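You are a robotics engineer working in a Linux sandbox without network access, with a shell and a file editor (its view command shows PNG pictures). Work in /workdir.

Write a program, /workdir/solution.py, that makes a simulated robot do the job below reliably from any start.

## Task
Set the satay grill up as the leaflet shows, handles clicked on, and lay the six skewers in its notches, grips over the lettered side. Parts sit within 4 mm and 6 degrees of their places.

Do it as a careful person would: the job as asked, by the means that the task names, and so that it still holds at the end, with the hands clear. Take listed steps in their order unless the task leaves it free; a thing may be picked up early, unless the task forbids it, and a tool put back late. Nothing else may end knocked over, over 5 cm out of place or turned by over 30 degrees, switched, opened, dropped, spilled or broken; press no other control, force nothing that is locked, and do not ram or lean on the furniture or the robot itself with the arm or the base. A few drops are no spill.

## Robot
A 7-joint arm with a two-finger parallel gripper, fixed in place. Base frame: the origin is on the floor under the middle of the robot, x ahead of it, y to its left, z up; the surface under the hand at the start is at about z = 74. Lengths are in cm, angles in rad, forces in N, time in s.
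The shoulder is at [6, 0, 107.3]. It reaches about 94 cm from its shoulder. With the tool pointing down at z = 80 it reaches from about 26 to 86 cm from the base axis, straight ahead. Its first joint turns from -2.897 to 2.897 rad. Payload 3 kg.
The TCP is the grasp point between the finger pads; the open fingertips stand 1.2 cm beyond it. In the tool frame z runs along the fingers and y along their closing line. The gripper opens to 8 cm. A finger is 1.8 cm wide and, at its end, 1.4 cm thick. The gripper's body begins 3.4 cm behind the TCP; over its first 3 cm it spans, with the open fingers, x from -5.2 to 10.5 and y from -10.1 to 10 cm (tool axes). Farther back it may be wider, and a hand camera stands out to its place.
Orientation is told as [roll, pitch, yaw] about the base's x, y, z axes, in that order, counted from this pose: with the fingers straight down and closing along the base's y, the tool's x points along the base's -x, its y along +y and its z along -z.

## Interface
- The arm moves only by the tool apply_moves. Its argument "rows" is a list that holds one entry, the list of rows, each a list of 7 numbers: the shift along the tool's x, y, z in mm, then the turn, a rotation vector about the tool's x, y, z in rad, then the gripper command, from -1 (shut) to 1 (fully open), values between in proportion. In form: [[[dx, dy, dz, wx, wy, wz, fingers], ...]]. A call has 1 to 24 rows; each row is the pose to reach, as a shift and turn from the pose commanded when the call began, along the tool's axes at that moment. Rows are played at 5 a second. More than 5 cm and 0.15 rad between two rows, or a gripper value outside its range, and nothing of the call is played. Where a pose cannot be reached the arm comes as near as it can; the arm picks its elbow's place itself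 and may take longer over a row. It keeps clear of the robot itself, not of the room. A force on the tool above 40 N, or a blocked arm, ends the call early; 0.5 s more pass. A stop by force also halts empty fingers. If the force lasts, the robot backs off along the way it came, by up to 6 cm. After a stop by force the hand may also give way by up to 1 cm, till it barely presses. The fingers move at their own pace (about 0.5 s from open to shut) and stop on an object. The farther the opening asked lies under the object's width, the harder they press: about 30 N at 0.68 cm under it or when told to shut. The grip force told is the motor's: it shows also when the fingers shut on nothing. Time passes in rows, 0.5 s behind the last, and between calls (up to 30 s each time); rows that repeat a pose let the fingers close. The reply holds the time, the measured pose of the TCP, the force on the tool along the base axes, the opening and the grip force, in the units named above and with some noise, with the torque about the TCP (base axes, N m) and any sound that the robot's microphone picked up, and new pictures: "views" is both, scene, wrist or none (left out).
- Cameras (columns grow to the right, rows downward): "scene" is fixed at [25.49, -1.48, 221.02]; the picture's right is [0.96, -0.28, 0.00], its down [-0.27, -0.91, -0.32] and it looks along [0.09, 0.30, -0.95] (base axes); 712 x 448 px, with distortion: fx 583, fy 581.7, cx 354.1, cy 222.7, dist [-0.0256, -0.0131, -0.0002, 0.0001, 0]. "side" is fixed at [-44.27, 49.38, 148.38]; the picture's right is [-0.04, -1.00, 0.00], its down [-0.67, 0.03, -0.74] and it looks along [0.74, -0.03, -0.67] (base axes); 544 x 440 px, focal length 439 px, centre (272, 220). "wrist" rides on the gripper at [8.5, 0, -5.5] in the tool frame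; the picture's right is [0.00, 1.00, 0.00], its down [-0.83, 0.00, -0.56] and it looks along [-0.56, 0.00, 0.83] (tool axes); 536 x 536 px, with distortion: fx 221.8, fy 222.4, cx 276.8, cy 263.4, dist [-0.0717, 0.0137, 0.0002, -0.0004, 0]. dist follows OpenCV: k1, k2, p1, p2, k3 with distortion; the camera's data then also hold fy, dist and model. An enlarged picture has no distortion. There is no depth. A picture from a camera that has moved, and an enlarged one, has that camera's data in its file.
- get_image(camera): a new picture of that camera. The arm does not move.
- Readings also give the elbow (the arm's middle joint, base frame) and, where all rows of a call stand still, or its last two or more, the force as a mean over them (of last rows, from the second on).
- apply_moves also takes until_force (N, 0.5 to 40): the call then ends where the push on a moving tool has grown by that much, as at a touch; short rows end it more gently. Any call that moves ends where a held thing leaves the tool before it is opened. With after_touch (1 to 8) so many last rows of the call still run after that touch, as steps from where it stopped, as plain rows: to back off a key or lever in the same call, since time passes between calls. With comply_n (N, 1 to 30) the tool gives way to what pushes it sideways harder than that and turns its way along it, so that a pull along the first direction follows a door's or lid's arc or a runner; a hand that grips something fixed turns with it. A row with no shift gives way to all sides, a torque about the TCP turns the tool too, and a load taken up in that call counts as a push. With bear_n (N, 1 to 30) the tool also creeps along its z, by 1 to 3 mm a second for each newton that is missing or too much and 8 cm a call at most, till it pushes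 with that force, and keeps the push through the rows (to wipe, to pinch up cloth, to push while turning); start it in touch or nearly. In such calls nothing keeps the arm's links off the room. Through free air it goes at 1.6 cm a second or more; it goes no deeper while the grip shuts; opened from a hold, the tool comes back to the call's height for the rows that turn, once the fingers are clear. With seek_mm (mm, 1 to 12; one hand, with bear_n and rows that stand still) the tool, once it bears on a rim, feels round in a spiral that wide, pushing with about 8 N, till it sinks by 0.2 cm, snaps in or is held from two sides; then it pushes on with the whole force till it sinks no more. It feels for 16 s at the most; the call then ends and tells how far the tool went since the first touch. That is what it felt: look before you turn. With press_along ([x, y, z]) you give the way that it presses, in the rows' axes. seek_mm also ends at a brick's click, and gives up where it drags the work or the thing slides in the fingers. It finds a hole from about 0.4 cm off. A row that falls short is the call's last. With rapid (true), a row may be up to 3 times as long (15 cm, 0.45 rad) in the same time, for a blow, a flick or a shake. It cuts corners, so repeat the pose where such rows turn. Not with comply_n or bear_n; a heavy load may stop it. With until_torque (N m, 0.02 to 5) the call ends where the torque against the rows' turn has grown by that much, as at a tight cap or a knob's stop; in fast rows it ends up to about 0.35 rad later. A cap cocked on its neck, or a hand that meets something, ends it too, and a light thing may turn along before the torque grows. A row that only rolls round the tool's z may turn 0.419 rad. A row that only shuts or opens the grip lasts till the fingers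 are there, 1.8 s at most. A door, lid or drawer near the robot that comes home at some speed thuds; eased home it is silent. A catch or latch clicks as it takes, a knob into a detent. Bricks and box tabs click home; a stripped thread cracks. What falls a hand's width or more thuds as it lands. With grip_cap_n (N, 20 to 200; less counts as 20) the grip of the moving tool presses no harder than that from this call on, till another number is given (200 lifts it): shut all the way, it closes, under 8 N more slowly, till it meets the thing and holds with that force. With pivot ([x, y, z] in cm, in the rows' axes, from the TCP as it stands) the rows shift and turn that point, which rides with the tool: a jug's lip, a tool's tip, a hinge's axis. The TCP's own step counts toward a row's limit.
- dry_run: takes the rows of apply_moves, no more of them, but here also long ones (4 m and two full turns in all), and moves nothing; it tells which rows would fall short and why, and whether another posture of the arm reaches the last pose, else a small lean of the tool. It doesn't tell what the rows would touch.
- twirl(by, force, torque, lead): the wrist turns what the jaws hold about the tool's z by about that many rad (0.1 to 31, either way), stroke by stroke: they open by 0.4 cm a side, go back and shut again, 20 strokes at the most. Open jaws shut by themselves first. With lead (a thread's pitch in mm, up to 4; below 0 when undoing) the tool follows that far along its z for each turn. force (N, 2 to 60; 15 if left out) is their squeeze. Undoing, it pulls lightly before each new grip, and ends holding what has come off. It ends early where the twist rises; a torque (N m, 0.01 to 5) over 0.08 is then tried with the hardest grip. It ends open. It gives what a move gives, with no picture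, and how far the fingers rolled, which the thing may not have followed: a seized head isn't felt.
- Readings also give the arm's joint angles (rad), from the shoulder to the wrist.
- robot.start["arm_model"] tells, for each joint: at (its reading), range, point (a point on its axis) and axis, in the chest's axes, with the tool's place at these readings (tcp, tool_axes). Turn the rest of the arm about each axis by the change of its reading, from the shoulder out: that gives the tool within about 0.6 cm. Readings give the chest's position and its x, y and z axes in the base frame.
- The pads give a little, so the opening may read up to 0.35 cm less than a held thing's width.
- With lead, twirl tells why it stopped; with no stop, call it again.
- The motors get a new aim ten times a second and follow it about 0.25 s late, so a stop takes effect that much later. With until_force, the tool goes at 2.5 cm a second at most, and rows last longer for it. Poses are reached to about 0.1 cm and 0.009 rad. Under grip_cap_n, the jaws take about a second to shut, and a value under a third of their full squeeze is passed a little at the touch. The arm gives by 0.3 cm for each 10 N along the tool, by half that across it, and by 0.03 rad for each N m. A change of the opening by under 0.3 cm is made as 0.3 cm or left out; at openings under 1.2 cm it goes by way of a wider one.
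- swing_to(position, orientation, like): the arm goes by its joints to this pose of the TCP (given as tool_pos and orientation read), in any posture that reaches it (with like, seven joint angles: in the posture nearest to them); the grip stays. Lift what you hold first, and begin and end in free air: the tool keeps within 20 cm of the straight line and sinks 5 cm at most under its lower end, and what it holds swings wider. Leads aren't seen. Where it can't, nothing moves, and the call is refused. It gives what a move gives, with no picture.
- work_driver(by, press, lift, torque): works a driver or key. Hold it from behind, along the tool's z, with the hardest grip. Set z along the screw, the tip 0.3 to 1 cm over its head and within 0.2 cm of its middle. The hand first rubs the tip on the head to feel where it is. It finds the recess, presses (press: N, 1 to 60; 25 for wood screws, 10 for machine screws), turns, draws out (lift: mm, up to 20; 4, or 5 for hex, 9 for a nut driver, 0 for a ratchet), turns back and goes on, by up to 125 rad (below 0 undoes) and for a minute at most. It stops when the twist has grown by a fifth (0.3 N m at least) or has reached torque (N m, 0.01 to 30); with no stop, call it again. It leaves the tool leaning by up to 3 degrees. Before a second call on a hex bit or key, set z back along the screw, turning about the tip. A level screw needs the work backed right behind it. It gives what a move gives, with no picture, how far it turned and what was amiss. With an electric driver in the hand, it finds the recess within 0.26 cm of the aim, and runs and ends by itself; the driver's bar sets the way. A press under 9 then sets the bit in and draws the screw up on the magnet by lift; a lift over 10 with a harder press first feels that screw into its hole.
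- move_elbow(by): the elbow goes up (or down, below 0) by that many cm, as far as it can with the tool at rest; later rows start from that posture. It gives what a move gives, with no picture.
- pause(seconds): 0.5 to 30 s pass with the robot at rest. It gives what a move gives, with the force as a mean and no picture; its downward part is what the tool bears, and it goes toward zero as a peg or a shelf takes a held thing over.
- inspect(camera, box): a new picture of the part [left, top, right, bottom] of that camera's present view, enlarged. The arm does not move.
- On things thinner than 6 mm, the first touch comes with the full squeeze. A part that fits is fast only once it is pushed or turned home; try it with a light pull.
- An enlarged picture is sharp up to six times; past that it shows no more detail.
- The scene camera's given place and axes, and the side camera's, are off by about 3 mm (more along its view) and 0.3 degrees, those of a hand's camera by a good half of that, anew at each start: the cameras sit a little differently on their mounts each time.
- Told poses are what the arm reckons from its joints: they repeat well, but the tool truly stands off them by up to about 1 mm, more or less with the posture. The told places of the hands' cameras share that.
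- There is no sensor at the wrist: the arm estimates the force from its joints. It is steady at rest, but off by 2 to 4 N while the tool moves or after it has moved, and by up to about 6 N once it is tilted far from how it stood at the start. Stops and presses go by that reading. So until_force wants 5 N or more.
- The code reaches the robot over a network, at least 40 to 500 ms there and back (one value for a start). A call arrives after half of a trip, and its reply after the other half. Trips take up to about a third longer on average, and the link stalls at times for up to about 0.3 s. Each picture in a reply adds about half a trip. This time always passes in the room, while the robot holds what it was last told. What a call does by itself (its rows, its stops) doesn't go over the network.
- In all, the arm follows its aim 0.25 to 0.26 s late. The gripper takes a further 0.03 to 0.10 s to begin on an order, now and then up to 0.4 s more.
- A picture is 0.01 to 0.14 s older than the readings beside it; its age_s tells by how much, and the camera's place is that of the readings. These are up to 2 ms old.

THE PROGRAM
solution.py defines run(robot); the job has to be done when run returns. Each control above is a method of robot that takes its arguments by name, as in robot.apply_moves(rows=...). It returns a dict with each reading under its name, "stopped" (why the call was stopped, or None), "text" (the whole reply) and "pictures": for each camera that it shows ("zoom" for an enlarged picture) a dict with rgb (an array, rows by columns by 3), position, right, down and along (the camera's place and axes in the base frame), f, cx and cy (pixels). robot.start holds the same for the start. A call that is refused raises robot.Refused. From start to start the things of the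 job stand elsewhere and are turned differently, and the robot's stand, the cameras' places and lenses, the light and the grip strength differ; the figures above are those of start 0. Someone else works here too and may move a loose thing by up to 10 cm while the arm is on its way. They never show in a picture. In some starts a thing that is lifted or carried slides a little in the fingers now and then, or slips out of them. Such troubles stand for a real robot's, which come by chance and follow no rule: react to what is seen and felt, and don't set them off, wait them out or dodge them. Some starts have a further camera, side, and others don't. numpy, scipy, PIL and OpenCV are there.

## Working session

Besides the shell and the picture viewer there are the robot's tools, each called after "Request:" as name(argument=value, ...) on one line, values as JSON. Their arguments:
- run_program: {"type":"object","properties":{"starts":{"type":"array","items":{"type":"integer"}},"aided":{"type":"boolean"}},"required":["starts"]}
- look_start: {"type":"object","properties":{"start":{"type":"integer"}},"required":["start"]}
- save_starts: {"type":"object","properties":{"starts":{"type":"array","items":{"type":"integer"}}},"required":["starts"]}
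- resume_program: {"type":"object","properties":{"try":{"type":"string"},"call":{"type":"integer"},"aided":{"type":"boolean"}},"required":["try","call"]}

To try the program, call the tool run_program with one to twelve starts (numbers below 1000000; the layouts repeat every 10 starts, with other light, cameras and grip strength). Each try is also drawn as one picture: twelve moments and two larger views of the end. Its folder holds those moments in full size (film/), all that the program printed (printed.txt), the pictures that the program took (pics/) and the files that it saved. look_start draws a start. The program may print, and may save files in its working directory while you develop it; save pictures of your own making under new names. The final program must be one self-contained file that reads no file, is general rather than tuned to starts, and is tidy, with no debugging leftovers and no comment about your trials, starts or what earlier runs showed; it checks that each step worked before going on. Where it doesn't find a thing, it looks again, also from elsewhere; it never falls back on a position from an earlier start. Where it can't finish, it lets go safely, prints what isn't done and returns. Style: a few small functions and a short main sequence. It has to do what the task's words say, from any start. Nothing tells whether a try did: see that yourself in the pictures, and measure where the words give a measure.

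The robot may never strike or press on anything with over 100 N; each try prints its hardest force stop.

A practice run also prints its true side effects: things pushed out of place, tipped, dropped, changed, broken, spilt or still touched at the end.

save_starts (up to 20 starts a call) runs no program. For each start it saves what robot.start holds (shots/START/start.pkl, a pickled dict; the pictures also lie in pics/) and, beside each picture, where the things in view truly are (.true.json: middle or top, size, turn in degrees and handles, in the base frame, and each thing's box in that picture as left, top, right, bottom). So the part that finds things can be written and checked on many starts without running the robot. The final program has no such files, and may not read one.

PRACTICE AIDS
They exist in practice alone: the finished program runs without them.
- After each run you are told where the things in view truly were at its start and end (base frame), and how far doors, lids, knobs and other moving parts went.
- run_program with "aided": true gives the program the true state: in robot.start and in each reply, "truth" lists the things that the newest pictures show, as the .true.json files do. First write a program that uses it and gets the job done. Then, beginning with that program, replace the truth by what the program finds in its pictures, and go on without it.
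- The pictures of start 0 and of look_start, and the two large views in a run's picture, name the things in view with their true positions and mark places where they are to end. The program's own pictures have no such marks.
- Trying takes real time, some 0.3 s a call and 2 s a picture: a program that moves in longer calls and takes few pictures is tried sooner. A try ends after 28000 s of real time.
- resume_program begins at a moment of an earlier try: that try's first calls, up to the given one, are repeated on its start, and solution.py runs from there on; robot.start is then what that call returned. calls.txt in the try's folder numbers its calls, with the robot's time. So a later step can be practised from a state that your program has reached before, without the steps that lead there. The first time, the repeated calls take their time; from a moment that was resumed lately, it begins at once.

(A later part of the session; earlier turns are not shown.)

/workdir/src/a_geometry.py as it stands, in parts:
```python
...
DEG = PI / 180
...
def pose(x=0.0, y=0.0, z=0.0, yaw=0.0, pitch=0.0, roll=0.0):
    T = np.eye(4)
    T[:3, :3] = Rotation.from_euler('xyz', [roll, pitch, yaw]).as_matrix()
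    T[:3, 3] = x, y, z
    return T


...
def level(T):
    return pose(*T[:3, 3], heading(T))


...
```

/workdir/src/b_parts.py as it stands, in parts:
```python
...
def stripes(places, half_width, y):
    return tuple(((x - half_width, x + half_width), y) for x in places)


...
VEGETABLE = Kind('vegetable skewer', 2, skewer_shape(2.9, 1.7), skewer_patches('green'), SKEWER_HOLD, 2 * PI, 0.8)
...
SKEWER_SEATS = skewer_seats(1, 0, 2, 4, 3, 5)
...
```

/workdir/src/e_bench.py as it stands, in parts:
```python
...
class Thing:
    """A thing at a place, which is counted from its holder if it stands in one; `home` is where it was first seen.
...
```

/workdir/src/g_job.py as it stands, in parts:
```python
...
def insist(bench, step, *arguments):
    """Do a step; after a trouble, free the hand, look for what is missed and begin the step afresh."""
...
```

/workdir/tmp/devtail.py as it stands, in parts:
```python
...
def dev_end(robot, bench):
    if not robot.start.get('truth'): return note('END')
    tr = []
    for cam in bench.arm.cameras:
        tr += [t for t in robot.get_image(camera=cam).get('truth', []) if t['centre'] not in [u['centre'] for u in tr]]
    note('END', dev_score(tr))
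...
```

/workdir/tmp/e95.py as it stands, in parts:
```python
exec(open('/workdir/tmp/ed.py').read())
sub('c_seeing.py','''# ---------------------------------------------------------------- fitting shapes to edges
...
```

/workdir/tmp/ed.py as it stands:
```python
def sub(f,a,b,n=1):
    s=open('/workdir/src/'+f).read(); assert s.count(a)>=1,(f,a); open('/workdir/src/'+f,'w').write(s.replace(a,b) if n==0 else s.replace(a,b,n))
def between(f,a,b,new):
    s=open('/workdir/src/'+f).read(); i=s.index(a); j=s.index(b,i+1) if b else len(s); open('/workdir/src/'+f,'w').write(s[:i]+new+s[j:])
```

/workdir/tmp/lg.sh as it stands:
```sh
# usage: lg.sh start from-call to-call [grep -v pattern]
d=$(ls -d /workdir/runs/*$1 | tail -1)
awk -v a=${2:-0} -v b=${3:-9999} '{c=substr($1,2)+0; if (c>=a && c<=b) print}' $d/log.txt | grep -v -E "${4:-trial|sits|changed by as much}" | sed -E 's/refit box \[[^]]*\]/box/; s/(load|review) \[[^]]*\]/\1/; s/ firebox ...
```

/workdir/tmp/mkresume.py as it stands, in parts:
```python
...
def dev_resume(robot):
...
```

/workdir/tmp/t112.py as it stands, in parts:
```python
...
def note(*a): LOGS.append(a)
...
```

```bash
cd /workdir; cat src/b_parts.py; grep -n "def crossings" -A 32 src/c_seeing.py
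```

```text
# ---------------------------------------------------------------- the kit

# The firebox: origin on the table, x along it, the lettered side towards -y.
TABLE = 74.0
LENGTH, WIDTH, WALL, FLOOR, RIM = 14.5, 7.3, 0.4, 2.0, 10.0
TAB, PEG_TOP, PEG_X, PEG_Y = 6.45, 7.85, 16.26, 2.4
LEDGE, SLOT_FLOOR, SLOT_Y = 4.2, 8.2, 6.32
NOTCH_STEP, NOTCH_FLOOR = 4.5, 2.7
NOTCHES = NOTCH_STEP * (np.arange(6) - 2.5)
SIDES = (-1, 1)
STAND_SLOTS = [pose(0, 2.2 * side, 0.5) for side in SIDES]
BOARD_SIZE = (12.3, 15.3, 0.8)


def firebox_shape():
    solids = []
    for side in SIDES:
        for x, y in ((LENGTH, (side * (WIDTH - WALL), side * WIDTH)), ((side * (LENGTH - WALL), side * LENGTH), WIDTH)):
            solids += [block(x, y, (RIM - 0.02, RIM), 'teal'), block(x, y, (FLOOR, RIM - 0.02), 'lining', traced=False)]
        solids += [block(LENGTH, (side * (WIDTH - 0.02), side * WIDTH), (FLOOR, RIM), 'teal'),
                   block((side * (LENGTH - 0.02), side * LENGTH), WIDTH, (FLOOR, RIM), 'teal'),
                   block((side * LENGTH, side * 17.5), 3.5, (TAB - 0.3, TAB), 'steel', traced=False)]
        solids += [block((side * 12.7, side * (LENGTH - WALL)), (end * 5.8, end * (WIDTH - WALL)), (7.7, RIM + 0.2),
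                         'steel', traced=False) for end in SIDES]
    return Shape(solids + [block(LENGTH, WIDTH, (FLOOR, FLOOR + 1), 'lining', traced=False)], 0.8)


def grate_shape():
    bars = [block((x - 0.35, x + 0.35), 13.8, (0, 0.6), 'black', 0.05) for x in (-5.0, -1.67, 1.67, 5.0)]
    ribs = [block(5.4, (y - half, y + half), (0, 1.35), 'black', 0.1)
            for y, half in ((-11.9, 0.3), (-6.6, 0.3), (0, 0.55), (6.6, 0.3), (11.9, 0.3))]
    return Shape(bars + ribs + [block(2.0, 0.5, (1.0, 4.5), 'black', 0.2)], 0.7)


def rail_shape():
    solids = [block(13.95, 0.15, (0, NOTCH_FLOOR), 'steel')]
    for left, right in zip(np.r_[-14.67, NOTCHES], np.r_[NOTCHES, 14.67]):
        tooth = [(max(left + 0.4, -13.95), NOTCH_FLOOR), (left + 0.72, 3.6), (right - 0.72, 3.6),
                 (min(right - 0.4, 13.95), NOTCH_FLOOR)]
        solids += [prism(tooth, 1, 0.15, 'steel'), block((left + 0.72, right - 0.72), 0.15, (3.59, 3.6), 'steel')]
    return Shape(solids + [block((x - 0.4, x + 0.4), 0.15, (2.69, NOTCH_FLOOR), 'steel') for x in NOTCHES])


def fallen_rail_shape():
    """The rail lying flat, its teeth towards +y."""
    return Shape([Solid(apply(pose(0, -1.8, 0.15, roll=-PI / 2), solid.corners), 'sheet') for solid in rail_shape().solids])


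def skewer_shape(food_width, food_height):
    """Origin on the stick in the middle of the food, x towards the tip."""
    point = [(8.4, -0.28), (8.4, 0.28), (9.2, 0.1), (9.2, -0.1)]
    return Shape([block((-13.88, -9.25), 0.68, 0.58, 'brown', 0.25), block((-9.25, 8.4), 0.28, 0.1, 'bamboo'),
                  prism(point, 2, 0.1, 'bamboo'), block(5.15, food_width / 2, food_height / 2, 'food', traced=False)], 0.3)


@lru_cache(64)
def hand_shape(opening):
    """The hand in the tool's frame."""
    solids = [prism([(-2.0, -3.4), (2.0, -3.4), (2.7, -10.6), (-2.7, -10.6)], 1, 10.2, 'white'),
              block((-5.2, -2.0), 1.7, (-8.2, -4.5), 'white'),
              prism([(9.4, -4.6), (10.9, -6.6), (9.0, -8.0), (7.6, -6.0)], 1, 1.6, 'camera'),
              block(4.6, (-9.2, 9.2), (-14.5, -10.6), 'white')]
    for side in SIDES:
        inner, outer = side * opening / 2, side * (opening / 2 + 1.4)
        shank = [(inner + side * 0.8, -0.55), (outer, -0.55), (outer + side * 1.1, -2.3),
                 (outer + side * 1.1, -3.4), (inner + side * 0.8, -3.4)]
        solids += [block(0.9, (inner, outer), (-0.55, 1.2), 'black'), prism(shank, 0, 1.05, 'white')]
    for solid in solids:
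        solid.traced = False
    return Shape(solids)


def leaflet_shape():
    """The leaning sheet and the wall behind it; origin under the sheet's lower edge."""
    return Shape([prism([(0, 0), (14.9, 25.7), (16, 25.7), (16, 0)], 0, 21, 'paper'),
                  block(70, (16, 30), (0, 27), 'paper', traced=False)], 1.5)


def log_shape():
    return Shape([prism([(1.95 * np.cos(a), 1.7 + 1.95 * np.sin(a)) for a in np.arange(6) * PI / 3], 0, 4.25, 'charcoal')], 0.3)


def handle_shape():
    return Shape([block(4.13, 1.1, (0, 1.35), 'brown'), block(4.13, 1.1, (1.3, 2.4), 'brown', 0.25)], 0.25)


def stand_shape():
    return Shape([block(9, 4, (0, 0.5), 'wood'), *(block((side * 7, side * 9), 4, (0, 1.5), 'wood') for side in SIDES)])


@dataclass(frozen=True)
class Patch:
    """Seen from above at height z, the material fills the rectangles inside and is absent from those outside."""
    material: str
    z: float
    inside: tuple
    outside: tuple


def ring(x, y, width):
    """Four rectangles round one of half widths x and y."""
    return (*(((side * x, side * (x + width)), y) for side in SIDES),
            *((x + width, (side * y, side * (y + width))) for side in SIDES))


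def stripes(places, half_width, y):
    return tuple(((x - half_width, x + half_width), y) for x in places)


def leaflet_patches():
    """Three rows of drawings and the title."""
    rows = [Patch('ink', 1.73 * y, stripes((-13.6, 0, 13.6), 3, (y - 0.8, y + 0.8)),
                  stripes((-19.9, -6.8, 6.8, 19.9), 1, (y - 1, y + 1))) for y in (2.35, 6.5, 10.8)]
    return rows + [Patch('ink', 24.3, stripes([-11.5], 8.5, (13.7, 14.4)), stripes([9.5], 9.5, (13.7, 14.4)))]


def skewer_patches(food):
    return [Patch('brown', 1.6, stripes([-11.6], 2.2, 0.5), (((-14, -9.2), (1.1, 1.9)), ((-14, -9.2), (-1.9, -1.1)))),
            Patch('food', 1.8, ((5, 1.2),), ((8, (2.0, 2.6)), (8, (-2.6, -2.0)), *stripes((-6.4, 6.4), 0.6, 2))),
            Patch(food, 1.8, stripes((-3.75, 3.75), 1.25, 1.2), ())]


@dataclass(frozen=True)
class Hold:
    """How a part is pinched: its width and top there, the fingertips' height, and the choices of place and angle.

    The fingers open by `release` to let it go; `ledges` are further points by which it may be slid.
    They close to `shut`, with at most `force` newtons.
    """
    width: float
    top: float
    tips: float
    along: tuple = (0.0,)
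    pitches: tuple = (0.0,)
    yaws: tuple = (0.0, PI)
    release: float = 1.2
    ledges: tuple = ()
    shut: float = 0.0
    force: float = 200.0


@dataclass(eq=False)
class Kind:
    """A kind of thing; it looks the same again after a turn by `period`, and its origin rests `rest` above its support."""
    name: str
    count: int
    shape: Shape
    patches: list
    hold: Hold = None
    period: float = PI
    rest: float = 0.0


SKEWER_HOLD = Hold(1.4, 0.58, -0.55, (-11.0, -10.2, -12.6), (0.0, 15 * DEG, -15 * DEG, 30 * DEG),
                   ledges=((-7.2, 0, 0.1), (7.2, 0, 0.1)), shut=1.03, force=20.0)
FIREBOX = Kind('firebox', 1, firebox_shape(), [Patch('wood', RIM, ((13.8, 6.6),), ring(14.4, 7.2, 1.2))])
LEAFLET = Kind('leaflet', 1, leaflet_shape(), leaflet_patches(), period=2 * PI)
BOARD = Kind('board', 1, Shape([block(*BOARD_SIZE[:2], (0, BOARD_SIZE[2]), 'white')], 0.8),
             [Patch('white', 0.8, ring(10.8, 13.8, 1.2), ring(12.7, 15.7, 1.2))])
STAND = Kind('rail stand', 1, stand_shape(), [Patch('wood', 0.8, ((8.7, 3.7),), ring(9.7, 4.7, 1.5))],
             Hold(2.0, 1.5, 0.7, (8.0, -8.0), yaws=(PI / 2, -PI / 2)))
HANDLE = Kind('handle', 2, handle_shape(), [Patch('brown', 1.3, ((4.0, 1.0),), ring(4.8, 1.9, 1.0))],
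              Hold(2.2, 2.4, 1.2, (0.0, -2.0, 2.0), release=0.3, ledges=((-3.5, 0, 2.4), (3.5, 0, 2.4))))
GRATE = Kind('grate', 1, grate_shape(),
             [Patch('black', 0.5, stripes((-5.0, -1.67, 1.67, 5.0), 0.35, 13.5),
                    stripes((-6.7, -3.33, 0, 3.33, 6.7), 0.5, 13.5))],
             Hold(1.0, 4.5, 2.8, pitches=(0.0, 15 * DEG)))
LOG = Kind('log', 4, log_shape(), [Patch('black', 1.8, ((4.0, 1.6),), ring(4.9, 2.5, 0.8))],
           Hold(3.9, 3.4, 1.2, (0.0, -3.3, 3.3), release=0.3, ledges=((-1.67, 0, 3.4), (1.67, 0, 3.4))))
TOOTH_X = (-4.5, 4.5, -9, 9, -13, 13)
RAIL = Kind('rail', 2, rail_shape(), [], Hold(0.3, 3.6, 2.3, ledges=tuple((x, 0, 3.6) for x in TOOTH_X)))
FALLEN_RAIL = Kind('fallen rail', 0, fallen_rail_shape(), [],
                   Hold(3.6, 0.3, -0.05, release=0.35, ledges=tuple(itertools.product(TOOTH_X, (0, -1.3, 1.3), [0.3]))), 2 * PI)
RAILS = (RAIL, FALLEN_RAIL)
TEETH = {RAIL: [(-12, 0, 3.15), (12, 0, 3.15)], FALLEN_RAIL: [(-12, 1.35, 0.15), (12, 1.35, 0.15)]}
SHRIMP = Kind('shrimp skewer', 4, skewer_shape(3.3, 1.4), skewer_patches('orange'), SKEWER_HOLD, 2 * PI, 0.7)
VEGETABLE = Kind('vegetable skewer', 2, skewer_shape(2.9, 1.7), skewer_patches('green'), SKEWER_HOLD, 2 * PI, 0.8)


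@dataclass(eq=False)
class Seat:
    """A place in the firebox; its part goes in by the poses in `way` and is let go `drop` above it.

    The part counts as seated when the share `proof` of its outline is seen no more than `play` off.
    """
    kind: Kind
    place: np.ndarray
    drop: float = 0.05
    play: float = 0.26
    proof: float = 0.4
    way: tuple = ()

    @property
    def goals(self):
        return [self.place @ pose(yaw=yaw) for yaw in np.arange(0, 2 * PI, self.kind.period)]


def skewer_seats(*notches):
    return [Seat(VEGETABLE if i % 3 == 1 else SHRIMP, pose(NOTCHES[i], 0, SLOT_FLOOR + NOTCH_FLOOR + 0.15, PI / 2), play=0.2)
            for i in notches]


HANDLE_SEATS = [Seat(HANDLE, pose(side * PEG_X, 0, TAB, PI / 2), RIM + 0.12 - TAB - HANDLE.hold.tips) for side in SIDES]
GRATE_SEATS = [Seat(GRATE, pose(0, 0, LEDGE, PI / 2))]
LOG_SEATS = [Seat(LOG, pose(side * x, 0, LEDGE + 0.6, PI / 2), drop)
             for x, drop in ((9.33, 0.05), (3.85, 1.1)) for side in SIDES]
END_FIRST = (*(pose(x, 0, z, pitch=3.5 * DEG) for x, z in ((-0.45, 3.4), (-0.45, 1.85), (0.25, 1.85))), pose(0.15, 0, 1.2))
RAIL_SEATS = [Seat(RAIL, pose(0, side * SLOT_Y, SLOT_FLOOR), play=0.6, proof=0.5, way=END_FIRST) for side in SIDES]
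SKEWER_SEATS = skewer_seats(1, 0, 2, 4, 3, 5)
SEATS = HANDLE_SEATS + GRATE_SEATS + LOG_SEATS + RAIL_SEATS + SKEWER_SEATS

# A fallen rail is tipped over the edge of the rail stand's blocks, with one fingertip on the table and one on the stand's plate.
STAND_SIDES = [pose(yaw=yaw) @ pose(x, -4) for x in (0, -5, 5) for yaw in (0, PI)]
STRADDLE = pose(0, -0.25, 0.43, roll=5 * DEG)
153:def crossings(charts, material, count):
154-    """The points above the table that look most like a material in all the views."""
155-    heights = np.arange(0.5, 17, 0.7)
156-    agreement = [np.prod([np.maximum(chart.layer(material, z)[::2, ::2], 0.3) for chart in charts], axis=0) for z in heights]
157-    points = charts[0].grid[::2, ::2] + heights[:, None, None, None] * [0, 0, 1]
158-    return points.reshape(-1, 3)[np.argsort(agreement, axis=None)[-count:]]
159-
160-
161-def spot_leaning(kind, centre, views):
162-    """Spots for a skewer at any height and slope, best first: lines from a point of its grip to one of its last morsel."""
163-    charts = [Chart(view, centre, 24) for view in views]
164-    grips, morsels = crossings(charts, 'brown', 600), crossings(charts, kind.patches[-1].material, 1000)
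165-    i, j = np.nonzero(np.abs(norm(morsels - grips[:, None], axis=2) - 15.35) < 0.3)
166-    grips, along = grips[i[:30000]], unit(morsels[j] - grips[i])[:30000]
167-    axes = np.stack([along, unit(np.cross([0, 0, 1], along))], axis=1)
168-
169-    def share(material, rectangles):
170-        marks = [[x + 11.6, np.mean(span(y))] for xs, y in rectangles for x in np.linspace(*span(xs), 5)[1:-1]]
171-        if not marks or not len(grips):
172-            return np.zeros(len(grips))
173-        points = grips[:, None] + marks @ axes
174-        return np.mean([likeness(material, view.colours(points)) * view.sees(points) for view in views], axis=(0, 2))
175-
176-    scores = np.prod([np.maximum(share(patch.material, patch.inside) - share(patch.material, patch.outside), 0.03)
177-                      for patch in kind.patches], axis=0)
178-    return [(scores[k], pose(*grips[k] + 11.6 * along[k], np.arctan2(*along[k, 1::-1]), -np.arcsin(along[k, 2])))
179-            for k in np.argsort(-scores)[:300]]
180-
181-
182-# ---------------------------------------------------------------- fitting shapes to edges
183-
184-NOISE, FAINT = 4, 0.07
185-
```

```bash
cd /workdir; cat src/f_plans.py; cat tmp/mkresume.py; cat tmp/build.sh; tail -40 runs/103_start400/solution.py
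```

```text
# ---------------------------------------------------------------- planning

@dataclass
class Plan:
    """Where the tool meets a thing, in the thing's frame; then it is to be put at `goal`, or slid by `shift` and `turn`."""
    thing: Thing
    grip: np.ndarray
    opening: float
    goal: np.ndarray = None
    shift: np.ndarray = None
    turn: float = 0.0

    @property
    def tool(self):
        return self.thing.pose @ self.grip


def grips(kind, ledges=()):
    """The tool's poses for pinching a part at its usual places or at these ledges, in the part's frame, the best first."""
    hold = kind.hold
    return [tool_at(x, 0, hold.tips + FINGERTIP * np.cos(pitch) + 0.9 * abs(np.sin(pitch)), yaw, pitch)
            for pitch in hold.pitches for x in [*hold.along, *(x for x, _, _ in ledges)] for yaw in hold.yaws]


def any_way(kind):
    """The grips of a part, each paired with no goal."""
    return [(grip, None) for grip in grips(kind)]


def presses(hold, spots=()):
    """The tool's poses for pressing on a part at these points or at any, in the part's frame, the best first."""
    spots = spots or [*((x, 0, hold.top) for x in hold.along), *hold.ledges]
    return [tips_at(*spot, yaw, pitch * DEG)
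            for pitch in (0, 15, -15, 25, 35, 45) for spot in spots for yaw in np.arange(24) * PI / 12]


def ways_in(bench, holder, seats):
    """The pairs of grip and goal (in the holder's frame) with which the hand can fill one of the seats."""
    ways = []
    for seat in seats:
        kind, opening = seat.kind, seat.kind.hold.width + seat.kind.hold.release
        ground = bench.ground(*(thing for thing in bench.things if thing.kind is kind))
        ways += [(grip, goal) for grip in grips(kind) for goal in seat.goals
                 if bench.is_free(shifted(holder.pose @ goal @ grip, z=seat.drop), opening, ground, 0)]
    if not ways:
        raise Trouble('the place for the next part is out of reach')
    return ways


def swings(bench, tool, grip, goal):
    """Whether it takes more than a quarter turn from a pose of the tool to this way into the firebox."""
    return bench.arm.turn(tool, bench.box.pose @ goal @ grip) > PI / 2


def plan_grasp(bench, thing, ways, ground, shift=(0, 0), rooms=(1.6, 0.8, 0.35)):
    """The best grasp of a thing as it would lie after a shift, away from where the hand has bumped; None if there is none."""
    for room, (grip, goal) in itertools.product(rooms, ways):
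        T, opening = shifted(thing.pose @ grip, *shift), thing.kind.hold.width + room
        if all(distance(T, bump) > 1.8 for bump in bench.bumps) and bench.is_free(T, opening, ground, 0.2 * (room > 0.5)):
            return Plan(thing, grip, opening, goal)
    return None


def slides(bench, parts, ways, ground, obstacles, berth, margin):
    """Free shifts along the table after which the parts can be grasped with room to spare, the shortest first.

    Their middle keeps `margin` from the table's edge, and so does that of a stand which they touch and may drag along.
    """
    skin = np.vstack([apply(thing.pose, thing.kind.shape.skin) for thing in {*parts, parts[0].holder or parts[0]}])
    middles = [skin.mean(axis=0)[:2]] + [stand.pose[:2, 3] for stand in bench.loose(STAND) if stand is not parts[0].holder
                                         and Ground(bench.centre, [stand]).height(skin, 0.6).max() > bench.centre[2] + 0.1]
    limits = [(middle, max(bench.overhang(middle) + 0.5, -margin)) for middle in middles]
    skin = skin[obstacles.height(skin, 0.2) < skin[:, 2] + 1]
    step = max(obstacles.overlap(skin, 0.2) + 0.1, 0.4)
    found = []
    for bearing in heading(parts[0].pose) + np.arange(36) * PI / 18:
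        graspable = 0
        for length in range(1, 35):
            shift = length * np.array([np.cos(bearing), np.sin(bearing)])
            overhangs = any(bench.overhang(middle + shift) > limit for middle, limit in limits)
            if overhangs or obstacles.overlap(skin + [*shift, 0], berth) > step:
                break
            graspable = graspable + 1 if all(plan_grasp(bench, part, ways, ground, shift, [1.6]) for part in parts) else 0
            if graspable == 3:
                found.append(shift)
                break
    if parts[0].kind is LOG:  # drawn sideways, a log tends to stay behind
        return sorted(found, key=lambda shift: norm(shift) + 8 * (abs(unit(shift) @ parts[0].pose[:2, 0]) < 0.45))
    return sorted(found, key=norm)


def plan_slide(bench, thing, shifts, ground, spots=()):
    """The first of the shifts that the hand can follow: it pinches the stand, and if it can a rail; it presses on the rest."""
    kind, hold = thing.kind, thing.kind.hold
    for opening, holds in ((hold.width + 1.6, grips(kind, hold.ledges) if kind in (STAND, RAIL) else []),
                           (0.0, [] if kind is STAND else presses(hold, spots))):
        holds = [grip for grip in holds if bench.is_free(thing.pose @ grip, opening, ground)]
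        for shift, grip in itertools.product(shifts, holds):
            shares = np.linspace(1, 0, int(norm(shift)) + 2)
            if all(bench.is_free(shifted(thing.pose @ grip, *share * shift), opening, ground) for share in shares):
                return Plan(thing, grip, opening, shift=shift)
    return None


def plan_clearing(bench, parts, ways):
    """A slide that brings one of the parts within grasp.

    If need be it pushes small things aside, brushes along the rest, goes nearer to the edge, or goes only a part of the way.
    """
    pushable = [thing for thing in bench.things if thing.kind.hold and thing.kind is not STAND and not thing.holder]
    liberties = [([], 0.2, 2, 35), (pushable, 0.2, 2, 35), (pushable, -0.4, 2, 35),
                 (pushable, -0.4, 0, 35), (pushable, -0.4, 0, 4)]
    for (pushed, berth, margin, longest), part in itertools.product(liberties, parts):
        if berth < 0 and bench.over_box(part.pose):
            continue
        mover = part.holder or part
        cargo = [other for other in parts if (other.holder or other) is mover]
        ground, obstacles = bench.ground(mover, *cargo), bench.ground(mover, *cargo, *pushed, ceiling=5.5)
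        shifts = slides(bench, cargo, ways, ground, obstacles, berth, margin)
        if plan := plan_slide(bench, mover, [unit(shift) * min(norm(shift), longest) for shift in shifts], ground):
            return plan
    return None


def plan_fetch(bench, kind, ways):
    """A grasp of a part in one of these ways; else a slide that brings one within grasp, or a fallen rail out of the way."""
    outwards = -1 if kind is RAIL else 1  # the rail behind goes first, so as not to be carried over the other
    parts = sorted(bench.loose(kind), key=lambda part: (not part.was_lost, outwards * bench.arm.polar(pose(*part.grip_point))[1]))
    parts = [part for part in parts if bench.over_box(part.pose)] or parts
    for part in parts:
        if kind is RAIL:  # it is long, and should not swing out over the table's edge
            ways = sorted(ways, key=lambda way: swings(bench, part.pose @ way[0], *way))
        if plan := plan_grasp(bench, part, ways, bench.ground(part)):
            return plan
    fallen = bench.loose(FALLEN_RAIL) if parts and kind is RAIL else []
    if plan := plan_clearing(bench, parts, ways) or plan_clearing(bench, fallen, any_way(FALLEN_RAIL)):
        return plan
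    bench.bumps.clear()
    for part in parts:
        if part.was_lost and not part.holder:
            bench.forget(part)
    raise Trouble(f'no {kind.name} can be reached' if parts else f'no {kind.name} was found')


def way_out(bench, part):
    """The lengthwise shift that frees a part which lies partly under the firebox; zero for any other."""
    skin, cover = apply(part.pose, part.kind.shape.skin), Ground(bench.centre, [bench.box])
    if skin[:, 2].min() < bench.centre[2] + FLOOR and cover.overlap(skin, 0.7) > 3:
        for shift in np.outer(sorted(range(-16, 17), key=abs), level(part.pose)[:3, 0]):
            if cover.overlap(skin + shift, 1.5) < 3:
                return shift[:2]
    return np.zeros(2)


def clear_spot(bench):
    """The nearest pose on the table for the held part that is within easy reach and has room all round, else the one it had."""
    arm, ground, grip = bench.arm, bench.ground(), bench.grip
    bearings = arm.polar(bench.box.pose)[0] + np.arange(-1.3, 1.3, 0.04)
    tools = [arm.from_polar(bearing, radius, bench.centre[2] + grip[2, 3], twist)
             for bearing in bearings for radius in range(36, 72, 2) for twist in (0, PI / 2)]
    tools = sorted((T for T in tools if bench.overhang(T[:2, 3]) < -5), key=lambda T: distance(T, arm.tool))
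    tools = [T for T in tools if ground.overlap(apply(T @ inv(grip), bench.held.kind.shape.skin), 1.0) < 0.4]
    for room, T in itertools.product((8, 6, 5), tools):
        if ground.height(T[:3, 3], room) < bench.centre[2] + 0.1 and all(
                bench.is_free(T @ offset, 6, ground) for offset in (pose(0, -room), pose(0, room), pose(yaw=PI))):
            return T @ inv(grip)
    return bench.taken_from[0]
# usage: mkresume.py run_start look_call experiment.py : solution.py = build + state at that look + experiment
exec(open('/workdir/tmp/dev.py').read())
L=Looks(sys.argv[1]); r=L.rows[L.calls.index(int(sys.argv[2]))]; b,v=replay(L,r[0])
first=[q[6] for q in L.rows if q[6] and len(q[6]['things'])>10][0]
table=[c[:2].round(1).tolist() for n,P,h in first['things'] if h is None for c in apply(np.array(P),KINDS[n].shape.solids[0].corners)]
home=[P for n,P,h in first['things'] if n=='rail stand'][0]
st=dict(r[6],mount=r[5] if r[1]=='wrist' else None,greys={n:[g.tolist() for g in c.greys[:7]] for n,c in L.cams.items()},table=table,home=home,shoulder=b.arm.shoulder.tolist(),calls=r[0])
os.system('sh /workdir/tmp/build.sh')
open('/workdir/solution.py','a').write('\nSTATE='+repr(st)+'''
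def dev_resume(robot):
    class R: start = dict(robot.start, pictures={'wrist': 0, 'scene': 0}, arm_model={'point': [0, 0]}, **{'chest position': STATE['shoulder']})
    b = Bench(R); b.arm.robot = robot; b.arm.reply = robot.pause(seconds=0.5); b.missing = []; dev_start(robot, b)
    K = {k.name: k for k in (FIREBOX, LEAFLET, BOARD, STAND, GRATE, HANDLE, LOG, RAIL, FALLEN_RAIL, SHRIMP, VEGETABLE)}
    b.things = [Thing(K[n], np.array(P)) for n, P, h in STATE['things']]
    for t, (n, P, h) in zip(b.things, STATE['things']):
        t.holder = None if h is None else b.things[h]
        t.home = np.array(STATE['home']) if t.kind is STAND else t.place
        if h == 0: t.seat = min((s for s in SEATS if s.kind is t.kind), key=lambda s: distance(s.place, t.place))
    b.box = b.things[0]; b.centre = np.array(STATE['centre']); b.table = STATE['table']
    b.arm.cameras['wrist'].mount = np.array(STATE['mount'])
    for n, g in STATE['greys'].items(): b.arm.cameras[n].greys = [np.array(x) for x in g]
    return b
'''+open(sys.argv[3]).read())
cd /workdir && cat src/[a-y]_*.py tmp/devtail.py > solution.py && python -c "import ast;ast.parse(open('solution.py').read())"
def dev_dice(robot):
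    return np.random.default_rng(int(robot.start['pictures']['wrist']['rgb'].sum()))
def dev_adopt(robot):
    """Build the state afresh in the middle of a job: the box by sight, the rest from the truth."""
    class R: start = dict(robot.start, pictures={'wrist': 0, 'scene': 0}, arm_model={'point': [0, [6.0, 0, 0]]}, **{'chest position': [0, 0, 107.3]})
    b = Bench(R); b.arm.robot = robot; b.arm.reply = robot.pause(seconds=0.5); dev_start(robot, b)
    b.arm.asked_opening = 8; b.arm.rise(25); b.arm.look('scene'); tr = DEV['truth']
    b.box.put([true_pose(t)[1] for t in tr if 'firebox' in t['name']][0]); b.things, b.centre = [b.box], b.box.pose[:3, 3].copy()
    b.feel_rim = lambda: 84.05; views = b.measure_box()
    for t in tr:
        kind, T = true_pose(t)
        seat = [s for s in SEATS if s.kind is kind and distance(b.box.pose @ s.place, T) < 1]
        if seat:
            b.things.append(Thing(kind, seat[0].place, b.box, seat[0]))
            b.missing = [m for m in b.missing if m is not next((m for m in b.missing if m.kind is kind), None)]
    b.search(views)
    b.things = [t for t in b.things if t.kind is not RAIL or t.seat]
    note('ADOPTED', [t.kind.name for t in b.things], [t.kind.name for t in b.missing])
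    return b
def dev_rails(arm, tag):
    r = arm.robot.get_image(camera='side'); DEV['calls'] += 1
    note(tag, 'opening', arm.opening, 'force', arm.reply['finger_force'], [(t['centre'], t['yaw'], t['tilt']) for t in r['truth'] if 'rail' in t['name'] and t['centre'][2] < 82])
def run(robot):
    bench = Bench(robot); dev_start(robot, bench); dice = dev_dice(robot)
    plan = {'log': [], 'skewer': []}; dev_drops(plan)
    try:
        bench.search(bench.find_box())
        for seats in (HANDLE_SEATS, GRATE_SEATS): insist(bench, fill, seats)
        insist(bench, fill, LOG_SEATS[:int(dice.integers(0, 4))])
        plan['log'].append(int(dice.integers(3, 18)))
        insist(bench, fill, LOG_SEATS)
        set_rails(bench)
        for n in (int(dice.integers(0, 3)), int(dice.integers(3, 6))):
            insist(bench, fill, SKEWER_SEATS[:n])
            plan['skewer'].append(int(dice.integers(3, 20)))
        insist(bench, fill, SKEWER_SEATS)
        insist(bench, return_stand)
    except Trouble as t:
        print('Stopped', t)
    dev_end(robot, bench)
```

```bash
cd /workdir; grep -n "def dev_drops" -A 32 tmp/devtail.py; grep -n "FORCED DROP" runs/103_start405/log.txt runs/103_start406/log.txt | cut -c1-200; W=170 sh tmp/lg.sh 103_start405 350 385 "finds|refit box|sits" | head -50
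```

```text
84:def dev_drops(plan):
85-    """plan: {kind name: list of row numbers after the pick at which the fingers open}"""
86-    follow = Arm.follow; count = {'rows': 0, 'held': None}
87-    def dropping(arm, path, **options):
88-        b = DEV.get('bench'); held = b and b.held
89-        if held is not count['held']: count.update(rows=0, held=held)
90-        rows = plan.get(held.kind.name.split()[-1]) if held else None
91-        if rows and not options and arm.reply['finger_force'] > 2.5:
92-            k = rows[0] - count['rows']; count['rows'] += len(path)
93-            if k < len(path):
94-                rows.pop(0); k = max(k, 0); tool = arm.tool; path = path[:k + 3][:24]
95-                grip = lambda i: (arm.asked_opening if i < k else min(arm.opening + 1.0, 8)) / 4 - 1
96-                arm.reply = arm.robot.apply_moves(rows=[[[*(step_between(tool, T) * [10, 10, 10, 1, 1, 1]).tolist(), grip(i)] for i, T in enumerate(path)]])
97-                DEV['calls'] += 1; note('FORCED DROP', held.kind, path[k])
98-                follow(arm, [arm.tool] * 2); return False
99-        return follow(arm, path, **options)
100-    Arm.follow = dropping
101-def dev_dice(robot):
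102-    return np.random.default_rng(int(robot.start['pictures']['wrist']['rgb'].sum()))
103-def dev_adopt(robot):
104-    """Build the state afresh in the middle of a job: the box by sight, the rest from the truth."""
105-    class R: start = dict(robot.start, pictures={'wrist': 0, 'scene': 0}, arm_model={'point': [0, [6.0, 0, 0]]}, **{'chest position': [0, 0, 107.3]})
106-    b = Bench(R); b.arm.robot = robot; b.arm.reply = robot.pause(seconds=0.5); dev_start(robot, b)
107-    b.arm.asked_opening = 8; b.arm.rise(25); b.arm.look('scene'); tr = DEV['truth']
108-    b.box.put([true_pose(t)[1] for t in tr if 'firebox' in t['name']][0]); b.things, b.centre = [b.box], b.box.pose[:3, 3].copy()
109-    b.feel_rim = lambda: 84.05; views = b.measure_box()
110-    for t in tr:
111-        kind, T = true_pose(t)
112-        seat = [s for s in SEATS if s.kind is kind and distance(b.box.pose @ s.place, T) < 1]
113-        if seat:
114-            b.things.append(Thing(kind, seat[0].place, b.box, seat[0]))
115-            b.missing = [m for m in b.missing if m is not next((m for m in b.missing if m.kind is kind), None)]
116-    b.search(views)
runs/103_start405/log.txt:220:[117 201s] FORCED DROP log [30.67 57.76 86.22 -120.35 0.05 179.9]
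runs/103_start405/log.txt:456:[362 570s] FORCED DROP vegetable skewer [53.63 35.39 90.54 -159.72 -0.92 179.58]
runs/103_start405/log.txt:847:[688 1522s] FORCED DROP shrimp skewer [49.34 25.67 91.48 -129.79 0. -180.]
runs/103_start406/log.txt:326:[210 313s] FORCED DROP log [39.96 46.42 88.62 -132.56 -0.03 179.99]
runs/103_start406/log.txt:450:[353 503s] FORCED DROP vegetable skewer [53.34 31.45 91.6 -85.81 0.04 179.78]
[352] trial [85.02 22.02 75.31 -13.66 2.17 0.04] s=1.00 n=89
[352] locate [85.02 22.02 75.31 -13.66 2.17 0.04] s=1.00 n=89 err=[0. 0. -0.1 -0.7] tilt=10 vegetable skewer
[354] trial [84.99 21.98 75.36 -13.72 2.22 0.03] s=1.00 n=66
[354] locate [84.99 21.98 75.36 -13.72 2.22 0.03] s=1.00 n=66 err=[0. -0.1 0. -0.7] tilt=10 vegetable skewer
[360] pinch vegetable skewer -0.127 1.330 12.300
[362] FORCED DROP vegetable skewer [53.63 35.39 90.54 -159.72 -0.92 179.58]
[363] TROUBLE the arm was stopped on its way (None)
[370] trial [70.04 36.21 74.82 22.23 -0.06 0.] s=0.24 n=54
[370] trial [70.11 36.07 74.58 21.68 -2.85 -5.43] s=0.23 n=54
[370] trial [35.05 31.19 74.08 136.69 -0.05 -0.04] s=0.98 n=420
[370] RUMMAGED [49.65 46.27 84.48 -39.52 1.39 -2.56] s=0.34 n=131 err=[-15.9 -15. 3.7 41.5] tilt=92 vegetable skewer
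[379] trial [72.25 37.71 74.82 -13.97 -0.02 0.] s=0.05 n=30
[379] trial [72.28 37.81 74.71 -14.3 -0.73 -0.05] s=0.05 n=30
```

```bash
cd /workdir; W=170 sh tmp/lg.sh 103_start406 340 380 "finds|refit box|sits" | head -50; sed -n 355,372p runs/103_start405/calls.txt | cut -c1-160; ls runs | tail -5
```

```text
[342] PLAN vegetable skewer [65.53 21.22 75.75 136.53 -0.44 -0.02] grip [-11. 0. 0.65 0. 0. 0.] 3.000 None
[346] trial [65.51 21.26 75.75 136.52 -0.26 -0.02] s=0.99 n=89
[346] locate [65.51 21.26 75.75 136.52 -0.26 -0.02] s=0.99 n=89 err=[-0.1 0. 0.2 -0.5] vegetable skewer
[348] trial [65.45 21.33 75.81 136.59 -0.57 -0.03] s=1.00 n=81
[348] locate [65.45 21.33 75.81 136.59 -0.57 -0.03] s=1.00 n=81 err=[0. 0. 0.2 -0.4] vegetable skewer
[351] pinch vegetable skewer 0.029 1.330 9.700
[353] FORCED DROP vegetable skewer [53.34 31.45 91.6 -85.81 0.04 179.78]
[354] TROUBLE the arm was stopped on its way (None)
[361] trial [59.3 39.7 74.92 59.67 -0.14 0.01] s=0.36 n=91
[361] trial [59.25 39.62 74.86 59.83 0.98 3.92] s=0.29 n=91
[361] trial [27.83 31.47 74.14 132.56 -0.05 -0.03] s=0.92 n=232
[361] RUMMAGED [60.72 43.17 82.17 -123.74 -19.55 -3.76] s=0.27 n=230 err=[1. 0.1 0.5 -177.7] tilt=41 vegetable skewer
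[369] trial [64.1 44.14 74.91 61.39 -0.06 -0.01] s=0.03 n=99
[369] trial [63.17 44.66 75.32 60.09 -1.19 3.38] s=0.12 n=84
[379] trial [64.17 43.94 74.91 61.35 -0.09 -0.03] s=0.02 n=141
[379] trial [63.77 44.33 75.14 56.47 1.13 0.68] s=0.13 n=125
[379] trial [65.36 35.98 74.9 33.06 0. 0.] s=0.00 n=202
[379] trial [64.31 37.12 75.25 27.69 1.74 0.86] s=0.04 n=160
[379] PLAN vegetable skewer [64.36 39.64 75.05 -26.57 -0.16 -0.01] grip [7.2 0. 1.3 45. 0. 0.] 0.000 [7.56 -7.99]
355 562.5 s apply_moves
356 563.4 s apply_moves
357 564.3 s apply_moves
358 565.2 s apply_moves
359 566.9 s apply_moves
360 569.0 s apply_moves
361 570.5 s apply_moves
362 573.6 s apply_moves
363 575.1 s apply_moves
364 577.0 s apply_moves
365 580.0 s apply_moves
366 580.2 s get_image
367 584.7 s apply_moves
368 584.9 s get_image
369 589.6 s apply_moves
370 589.8 s get_image
371 620.8 s apply_moves
372 626.3 s apply_moves
103_start405
103_start406
103_start407
103_start408
103_start409
```

```bash
cd /workdir; cat > tmp/e96.py <<'EOF'
exec(open('/workdir/tmp/ed.py').read())
sub('b_parts.py','''BOARD_SIZE = (12.3, 15.3, 0.8)
''','''BOARD_SIZE = (12.3, 15.3, 0.8)
GRIP_X, MORSEL_X = -11.6, 3.75
''')
sub('b_parts.py','stripes([-11.6], 2.2, 0.5)','stripes([GRIP_X], 2.2, 0.5)')
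sub('b_parts.py','stripes((-3.75, 3.75), 1.25, 1.2)','stripes((-MORSEL_X, MORSEL_X), 1.25, 1.2)')
sub('c_seeing.py','axis=2) - 15.35) < 0.3)','axis=2) - (MORSEL_X - GRIP_X)) < 0.3)')
sub('c_seeing.py','[[x + 11.6, np','[[x - GRIP_X, np')
sub('c_seeing.py','grips[k] + 11.6 * along[k]','grips[k] - GRIP_X * along[k]')
EOF
python tmp/e96.py
cat > tmp/exp7.py <<'EOF'
def run(robot):
    b = dev_resume(robot); b.arm.asked_opening = 4
    b.missing = [Thing(VEGETABLE, level(pose(*DROP[:3], DROP[3] * DEG) @ pose(11)), was_lost=True)]; b.missing[0].home = b.missing[0].place
    note('lost at', b.missing[0].pose, [t.kind.name for t in b.things if t.kind.rest and t.seat])
    try:
        insist(b, fill, [s for s in SKEWER_SEATS if s.kind is VEGETABLE][:1 + any(t.kind is VEGETABLE and t.seat for t in b.things)])
    except Trouble as t:
        print('Stopped', t)
    dev_end(robot, b)
EOF
python - <<'EOF'
import subprocess
s=open('/workdir/tmp/exp7.py').read()
open('/workdir/tmp/exp7a.py','w').write('DROP=[53.63,35.39,90.54,-159.72+180]\n'+s)
open('/workdir/tmp/exp7b.py','w').write('DROP=[53.34,31.45,91.6,-85.81+180]\n'+s)
EOF
python tmp/mkresume.py 103_start405 366 tmp/exp7a.py; W=170 sh tmp/lg.sh 103_start405 342 352 "finds|refit box|sits" | head; grep -n "def level" -A4 src/a_geometry.py; grep -n "def tool_at" -A4 src/a_geometry.py; grep -n "^DOWN" src/*.py
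```

```text
[342] trial [20.6 45.11 74.1 136.64 -0.01 0.21] s=0.92 n=147
[342] locate [20.6 45.11 74.1 136.64 -0.01 0.21] s=0.92 n=147 rail stand
[345] pinch rail stand 0.027 1.940 42.200
[349] PLAN vegetable skewer [85.11 22.07 75.23 -13.48 2.71 0.06] grip [-11. 0. 0.65 0. 0. 0.] 3.000 None
[352] trial [85.02 22.02 75.31 -13.66 2.17 0.04] s=1.00 n=89
[352] locate [85.02 22.02 75.31 -13.66 2.17 0.04] s=1.00 n=89 err=[0. 0. -0.1 -0.7] tilt=10 vegetable skewer
67:def level(T):
68-    return pose(*T[:3, 3], heading(T))
69-
70-
71-def wrap(angle):
src/d_arm.py:5:DOWN = np.diag([-1.0, 1.0, -1.0, 1.0])
```

Request:
resume_program(try="103_start405", call=363, aided=true)

```text
start 405: the program ran to its end; ended at 631 s after 34 calls; force stops 0; side effects: none; picture: runs/104_start405/film.png
truly, at the start (base frame, cm): grill firebox middle [47.7, 41.4, 79.1], turned -40.0 degrees; fire grate middle [31.5, 60.9, 76.2], turned 46.0 degrees; charcoal log middle [5.0, 70.5, 75.7], turned -13.0 degrees; charcoal log middle [19.4, 74.0, 75.7], turned -112.0 degrees; charcoal log middle [51.3, 59.7, 75.7], turned -41.0 degrees; charcoal log middle [44.1, 78.2, 75.7], turned -141.0 degrees; notched rail middle [33.6, 29.8, 76.3], turned -44.0 degrees; notched rail middle [36.6, 33.0, 76.3], turned -44.0 degrees; shrimp skewer middle [60.2, 1.9, 75.5], turned 45.0 degrees; vegetable skewer middle [74.5, 16.4, 75.6], turned 45.0 degrees; shrimp skewer middle [63.8, 5.5, 75.5], turned 45.0 degrees; shrimp skewer middle [67.3, 9.2, 75.5], turned 45.0 degrees; vegetable skewer middle [82.7, 22.6, 75.4], turned -103.0 degrees; shrimp skewer middle [70.9, 12.8, 75.5], turned 45.0 degrees; grill handle middle [9.2, 56.0, 75.2], turned 76.0 degrees; grill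 handle middle [18.1, 43.9, 75.2], turned 54.0 degrees
truly, at the end (base frame, cm): grill firebox middle [47.7, 41.4, 79.1], turned -40.0 degrees; fire grate middle [47.8, 41.4, 80.4], turned -40.0 degrees; charcoal log middle [44.8, 44.0, 80.5], turned -40.0 degrees; charcoal log middle [54.8, 35.4, 80.5], turned 140.0 degrees; charcoal log middle [40.5, 47.4, 80.5], turned 140.0 degrees; charcoal log middle [50.7, 38.9, 80.5], turned 141.0 degrees; notched rail middle [43.6, 36.5, 84.0], turned -40.0 degrees; notched rail middle [51.7, 46.4, 84.0], turned -40.0 degrees; shrimp skewer middle [60.2, 1.9, 75.5], turned 45.0 degrees; vegetable skewer middle [74.5, 16.4, 75.6], turned 45.0 degrees; shrimp skewer middle [63.8, 5.5, 75.5], turned 45.0 degrees; shrimp skewer middle [67.3, 9.2, 75.5], turned 45.0 degrees; vegetable skewer middle [41.1, 44.0, 85.2], turned 135.0 degrees; shrimp skewer middle [70.9, 12.8, 75.5], turned 45.0 degrees; grill handle middle [60.2, 31.0, 81.7], turned -41.0 degrees; grill handle middle [35.2, 51.9, 81.7], turned -40.0 degrees
```

```bash
cd /workdir; cat runs/104_start405/printed.txt | head; grep -v -E "finds|trial" runs/104_start405/log.txt | cut -c1-190 | head -60
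```

```text
[0 0s] lost at [63.95 39.2 90.54 20.28 0. 0.] []
[7 590s] RUMMAGED [68.39 35.72 79.44 13.85 34.6 -1.61] s=0.88 n=219 err=[-2.5 1.8 -1.4 94.9] tilt=92 vegetable skewer
[7 590s] resting [68.25 36.28 74.88 8.19 -0.36 0.02] s=0.30 n=87 err=[-3.1 1.8 -5.9 89.2] tilt=92 vegetable skewer
[7 590s] sits [8.87 -26.2 -5.63] [9.43 33.9 -34.65]
[7 590s] sits [8.87 -12.7 -5.63] [9.43 33.9 -34.65]
[7 590s] PLAN vegetable skewer [68.39 35.72 79.44 13.85 34.6 -1.61] grip [-11. 0. 0.65 0. 0. 0.] 3.000 None
[10 604s] locate [68.41 35.68 79.47 13.66 34.27 -1.72] s=0.73 n=83 err=[-2.5 1.8 -1.3 94.7] tilt=92 vegetable skewer
[12 606s] locate [68.45 35.68 79.44 13.49 34.27 -1.82] s=0.85 n=64 err=[-2.5 1.9 -1.4 94.5] tilt=92 vegetable skewer
[15 612s] pinch vegetable skewer 0.066 1.290 14.500
[19 617s] load [42.58 45.78 88.06 50.71 0. 0.] s=0.64 n=44 err=[-2.8 -2.3 0. -100.3] tilt=90 vegetable skewer moved [0.03 0.08 0. 0.4 0. 0.]
[19 617s] refit box [47.79 41.39 74.02 -39.83 0. 0.] s=0.84 n=171 err=[0.1 0. 0. 0.2] firebox
[21 618s] load [42.64 45.72 86.47 50.06 0.16 0.01] s=0.66 n=44 err=[-3.4 2.1 0. 115.1] tilt=90 vegetable skewer moved [0.02 0.07 0. 0.27 -0.01 0.]
[21 618s] refit box [47.77 41.43 74.02 -39.83 0. 0.] s=0.85 n=147 err=[0. 0.1 0. 0.2] firebox
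[26 623s] load [42.51 45.79 85.16 50.44 -0.03 -0.22] s=0.67 n=43 err=[-1.4 -2. 0. -65.6] tilt=90 vegetable skewer moved [-0.02 0.06 0. 0.27 -0.03 0.]
[26 623s] refit box [47.78 41.43 74.02 -39.81 0. 0.] s=0.84 n=123 err=[0. 0.1 0. 0.2] firebox
[26 623s] lowered 0.043
[26 623s] sits [-0.02 0.1 0.04] [-0.22 -0.04 0.26]
[31 630s] refit box [47.73 41.31 74.02 -39.82 0. 0.] s=1.00 n=132 err=[0.1 0. 0. 0.2] firebox
[31 630s] review [42.58 45.7 85.08 49.95 0.32 0.] s=0.95 n=85 err=[-4.6 -0.2 -0.1 -175.] tilt=90 vegetable skewer off [0.07 0.02 0.01 -0.23 0.32 0.]
[31 630s] sits [0.07 0.02 0.01] [-0. 0.32 -0.23]
[31 630s] END worst 46.51 vege-7 [-0.2 -4.6 0.2] a175 t90; shri-11 [45. -6.8 -9.5] a85 t0; shri-2 [36. -6.8 -9.5] a85 t0; vege7 [-13.7 -4.6 0.2] a175 t90; shri2 [31.5 -6.8 -9.5] a85 t0
```

View /workdir/runs/104_start405/film.png

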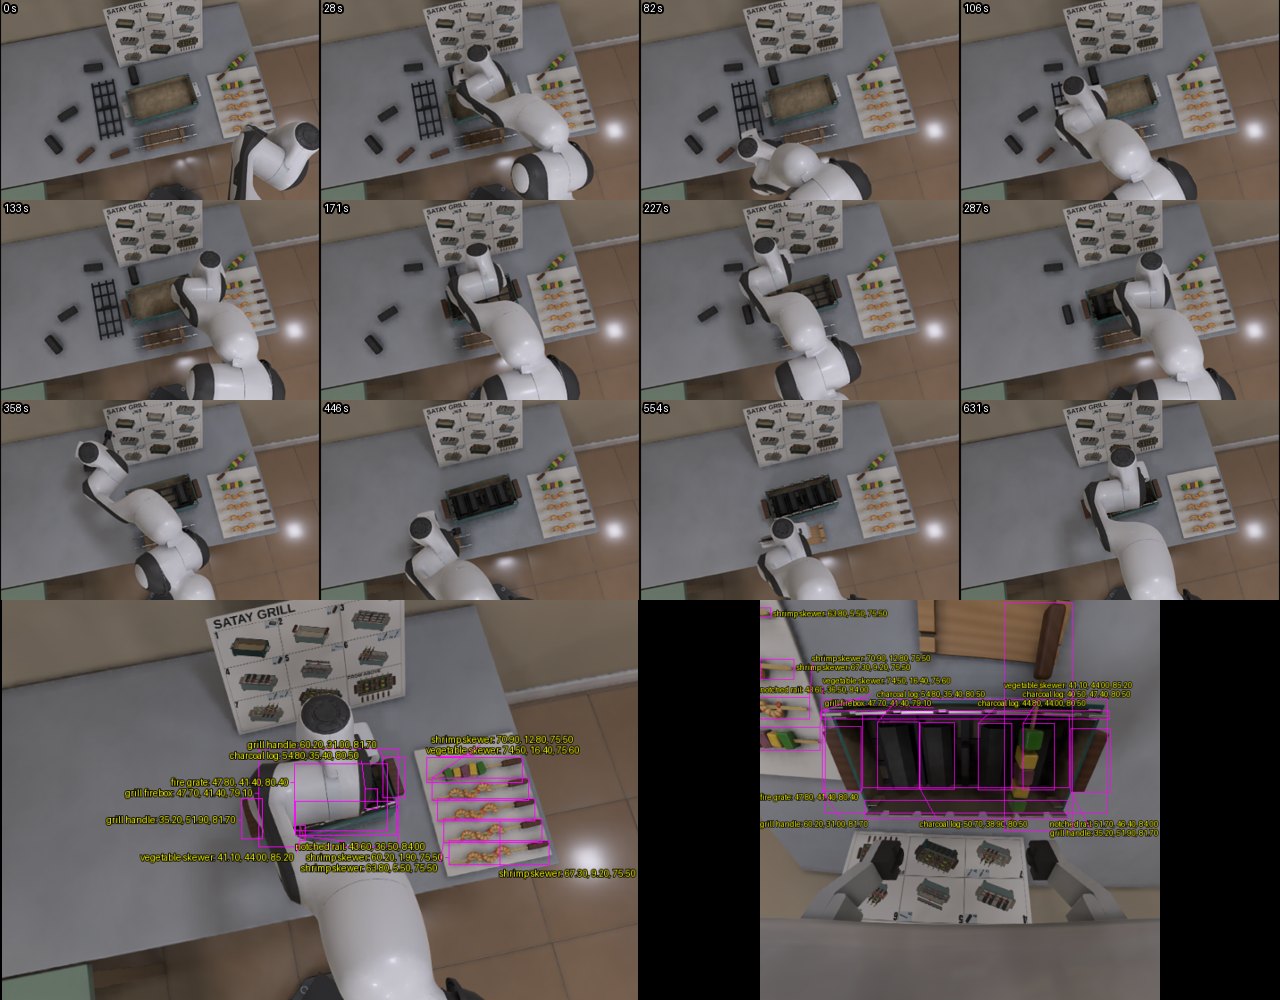

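```bash
cd /workdir; for d in runs/*; do if [ -f $d/log.txt ]; then n=$(grep -c -E "FORCED DROP (shrimp|veg)|skewer has slipped" $d/log.txt); t=$(grep -E "review .*skewer" $d/log.txt | grep -o -E "tilt=[0-9]+ (shrimp|vegetable)" | sort | uniq -c | tr '\n' ' '); r=$(grep -E "(RUMMAGED|seen).*skewer" $d/log.txt | grep -o -E "tilt=[0-9]+ (shrimp|vegetable)" | awk -F'[= ]' '$2>25{print $2,$3}' | sort -u | tr '\n' ','); if [ "$n" != 0 ] || [ -n "$t" ]; then echo "$d drops=$n review: $t | found: $r"; fi; fi; done | cut -c1-200
```

```text
runs/059_start130 drops=2 review:       2 tilt=180 shrimp  | found: 156 shrimp,180 shrimp,
runs/059_start131 drops=2 review:       1 tilt=180 shrimp  | found: 180 shrimp,
runs/059_start132 drops=2 review:       3 tilt=90 vegetable  | found: 90 vegetable,
runs/059_start133 drops=2 review:       1 tilt=180 shrimp  | found: 180 shrimp,
runs/059_start135 drops=1 review:      11 tilt=3 vegetable       2 tilt=5 vegetable      19 tilt=9 shrimp  | found: 
runs/059_start136 drops=2 review:       3 tilt=90 vegetable  | found: 
runs/059_start138 drops=2 review:  | found: 
runs/059_start139 drops=2 review:  | found: 
runs/103_start400 drops=2 review:  | found: 26 shrimp,
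runs/103_start401 drops=2 review:  | found: 
runs/103_start403 drops=2 review:  | found: 
runs/103_start404 drops=2 review:       6 tilt=180 vegetable  | found: 166 vegetable,29 shrimp,
runs/103_start405 drops=2 review:      11 tilt=90 vegetable  | found: 90 vegetable,92 vegetable,
runs/103_start406 drops=1 review:  | found: 41 vegetable,
runs/103_start408 drops=2 review:  | found: 
runs/103_start409 drops=2 review:  | found: 
runs/104_start405 drops=0 review:       1 tilt=90 vegetable  | found: 92 vegetable,
```

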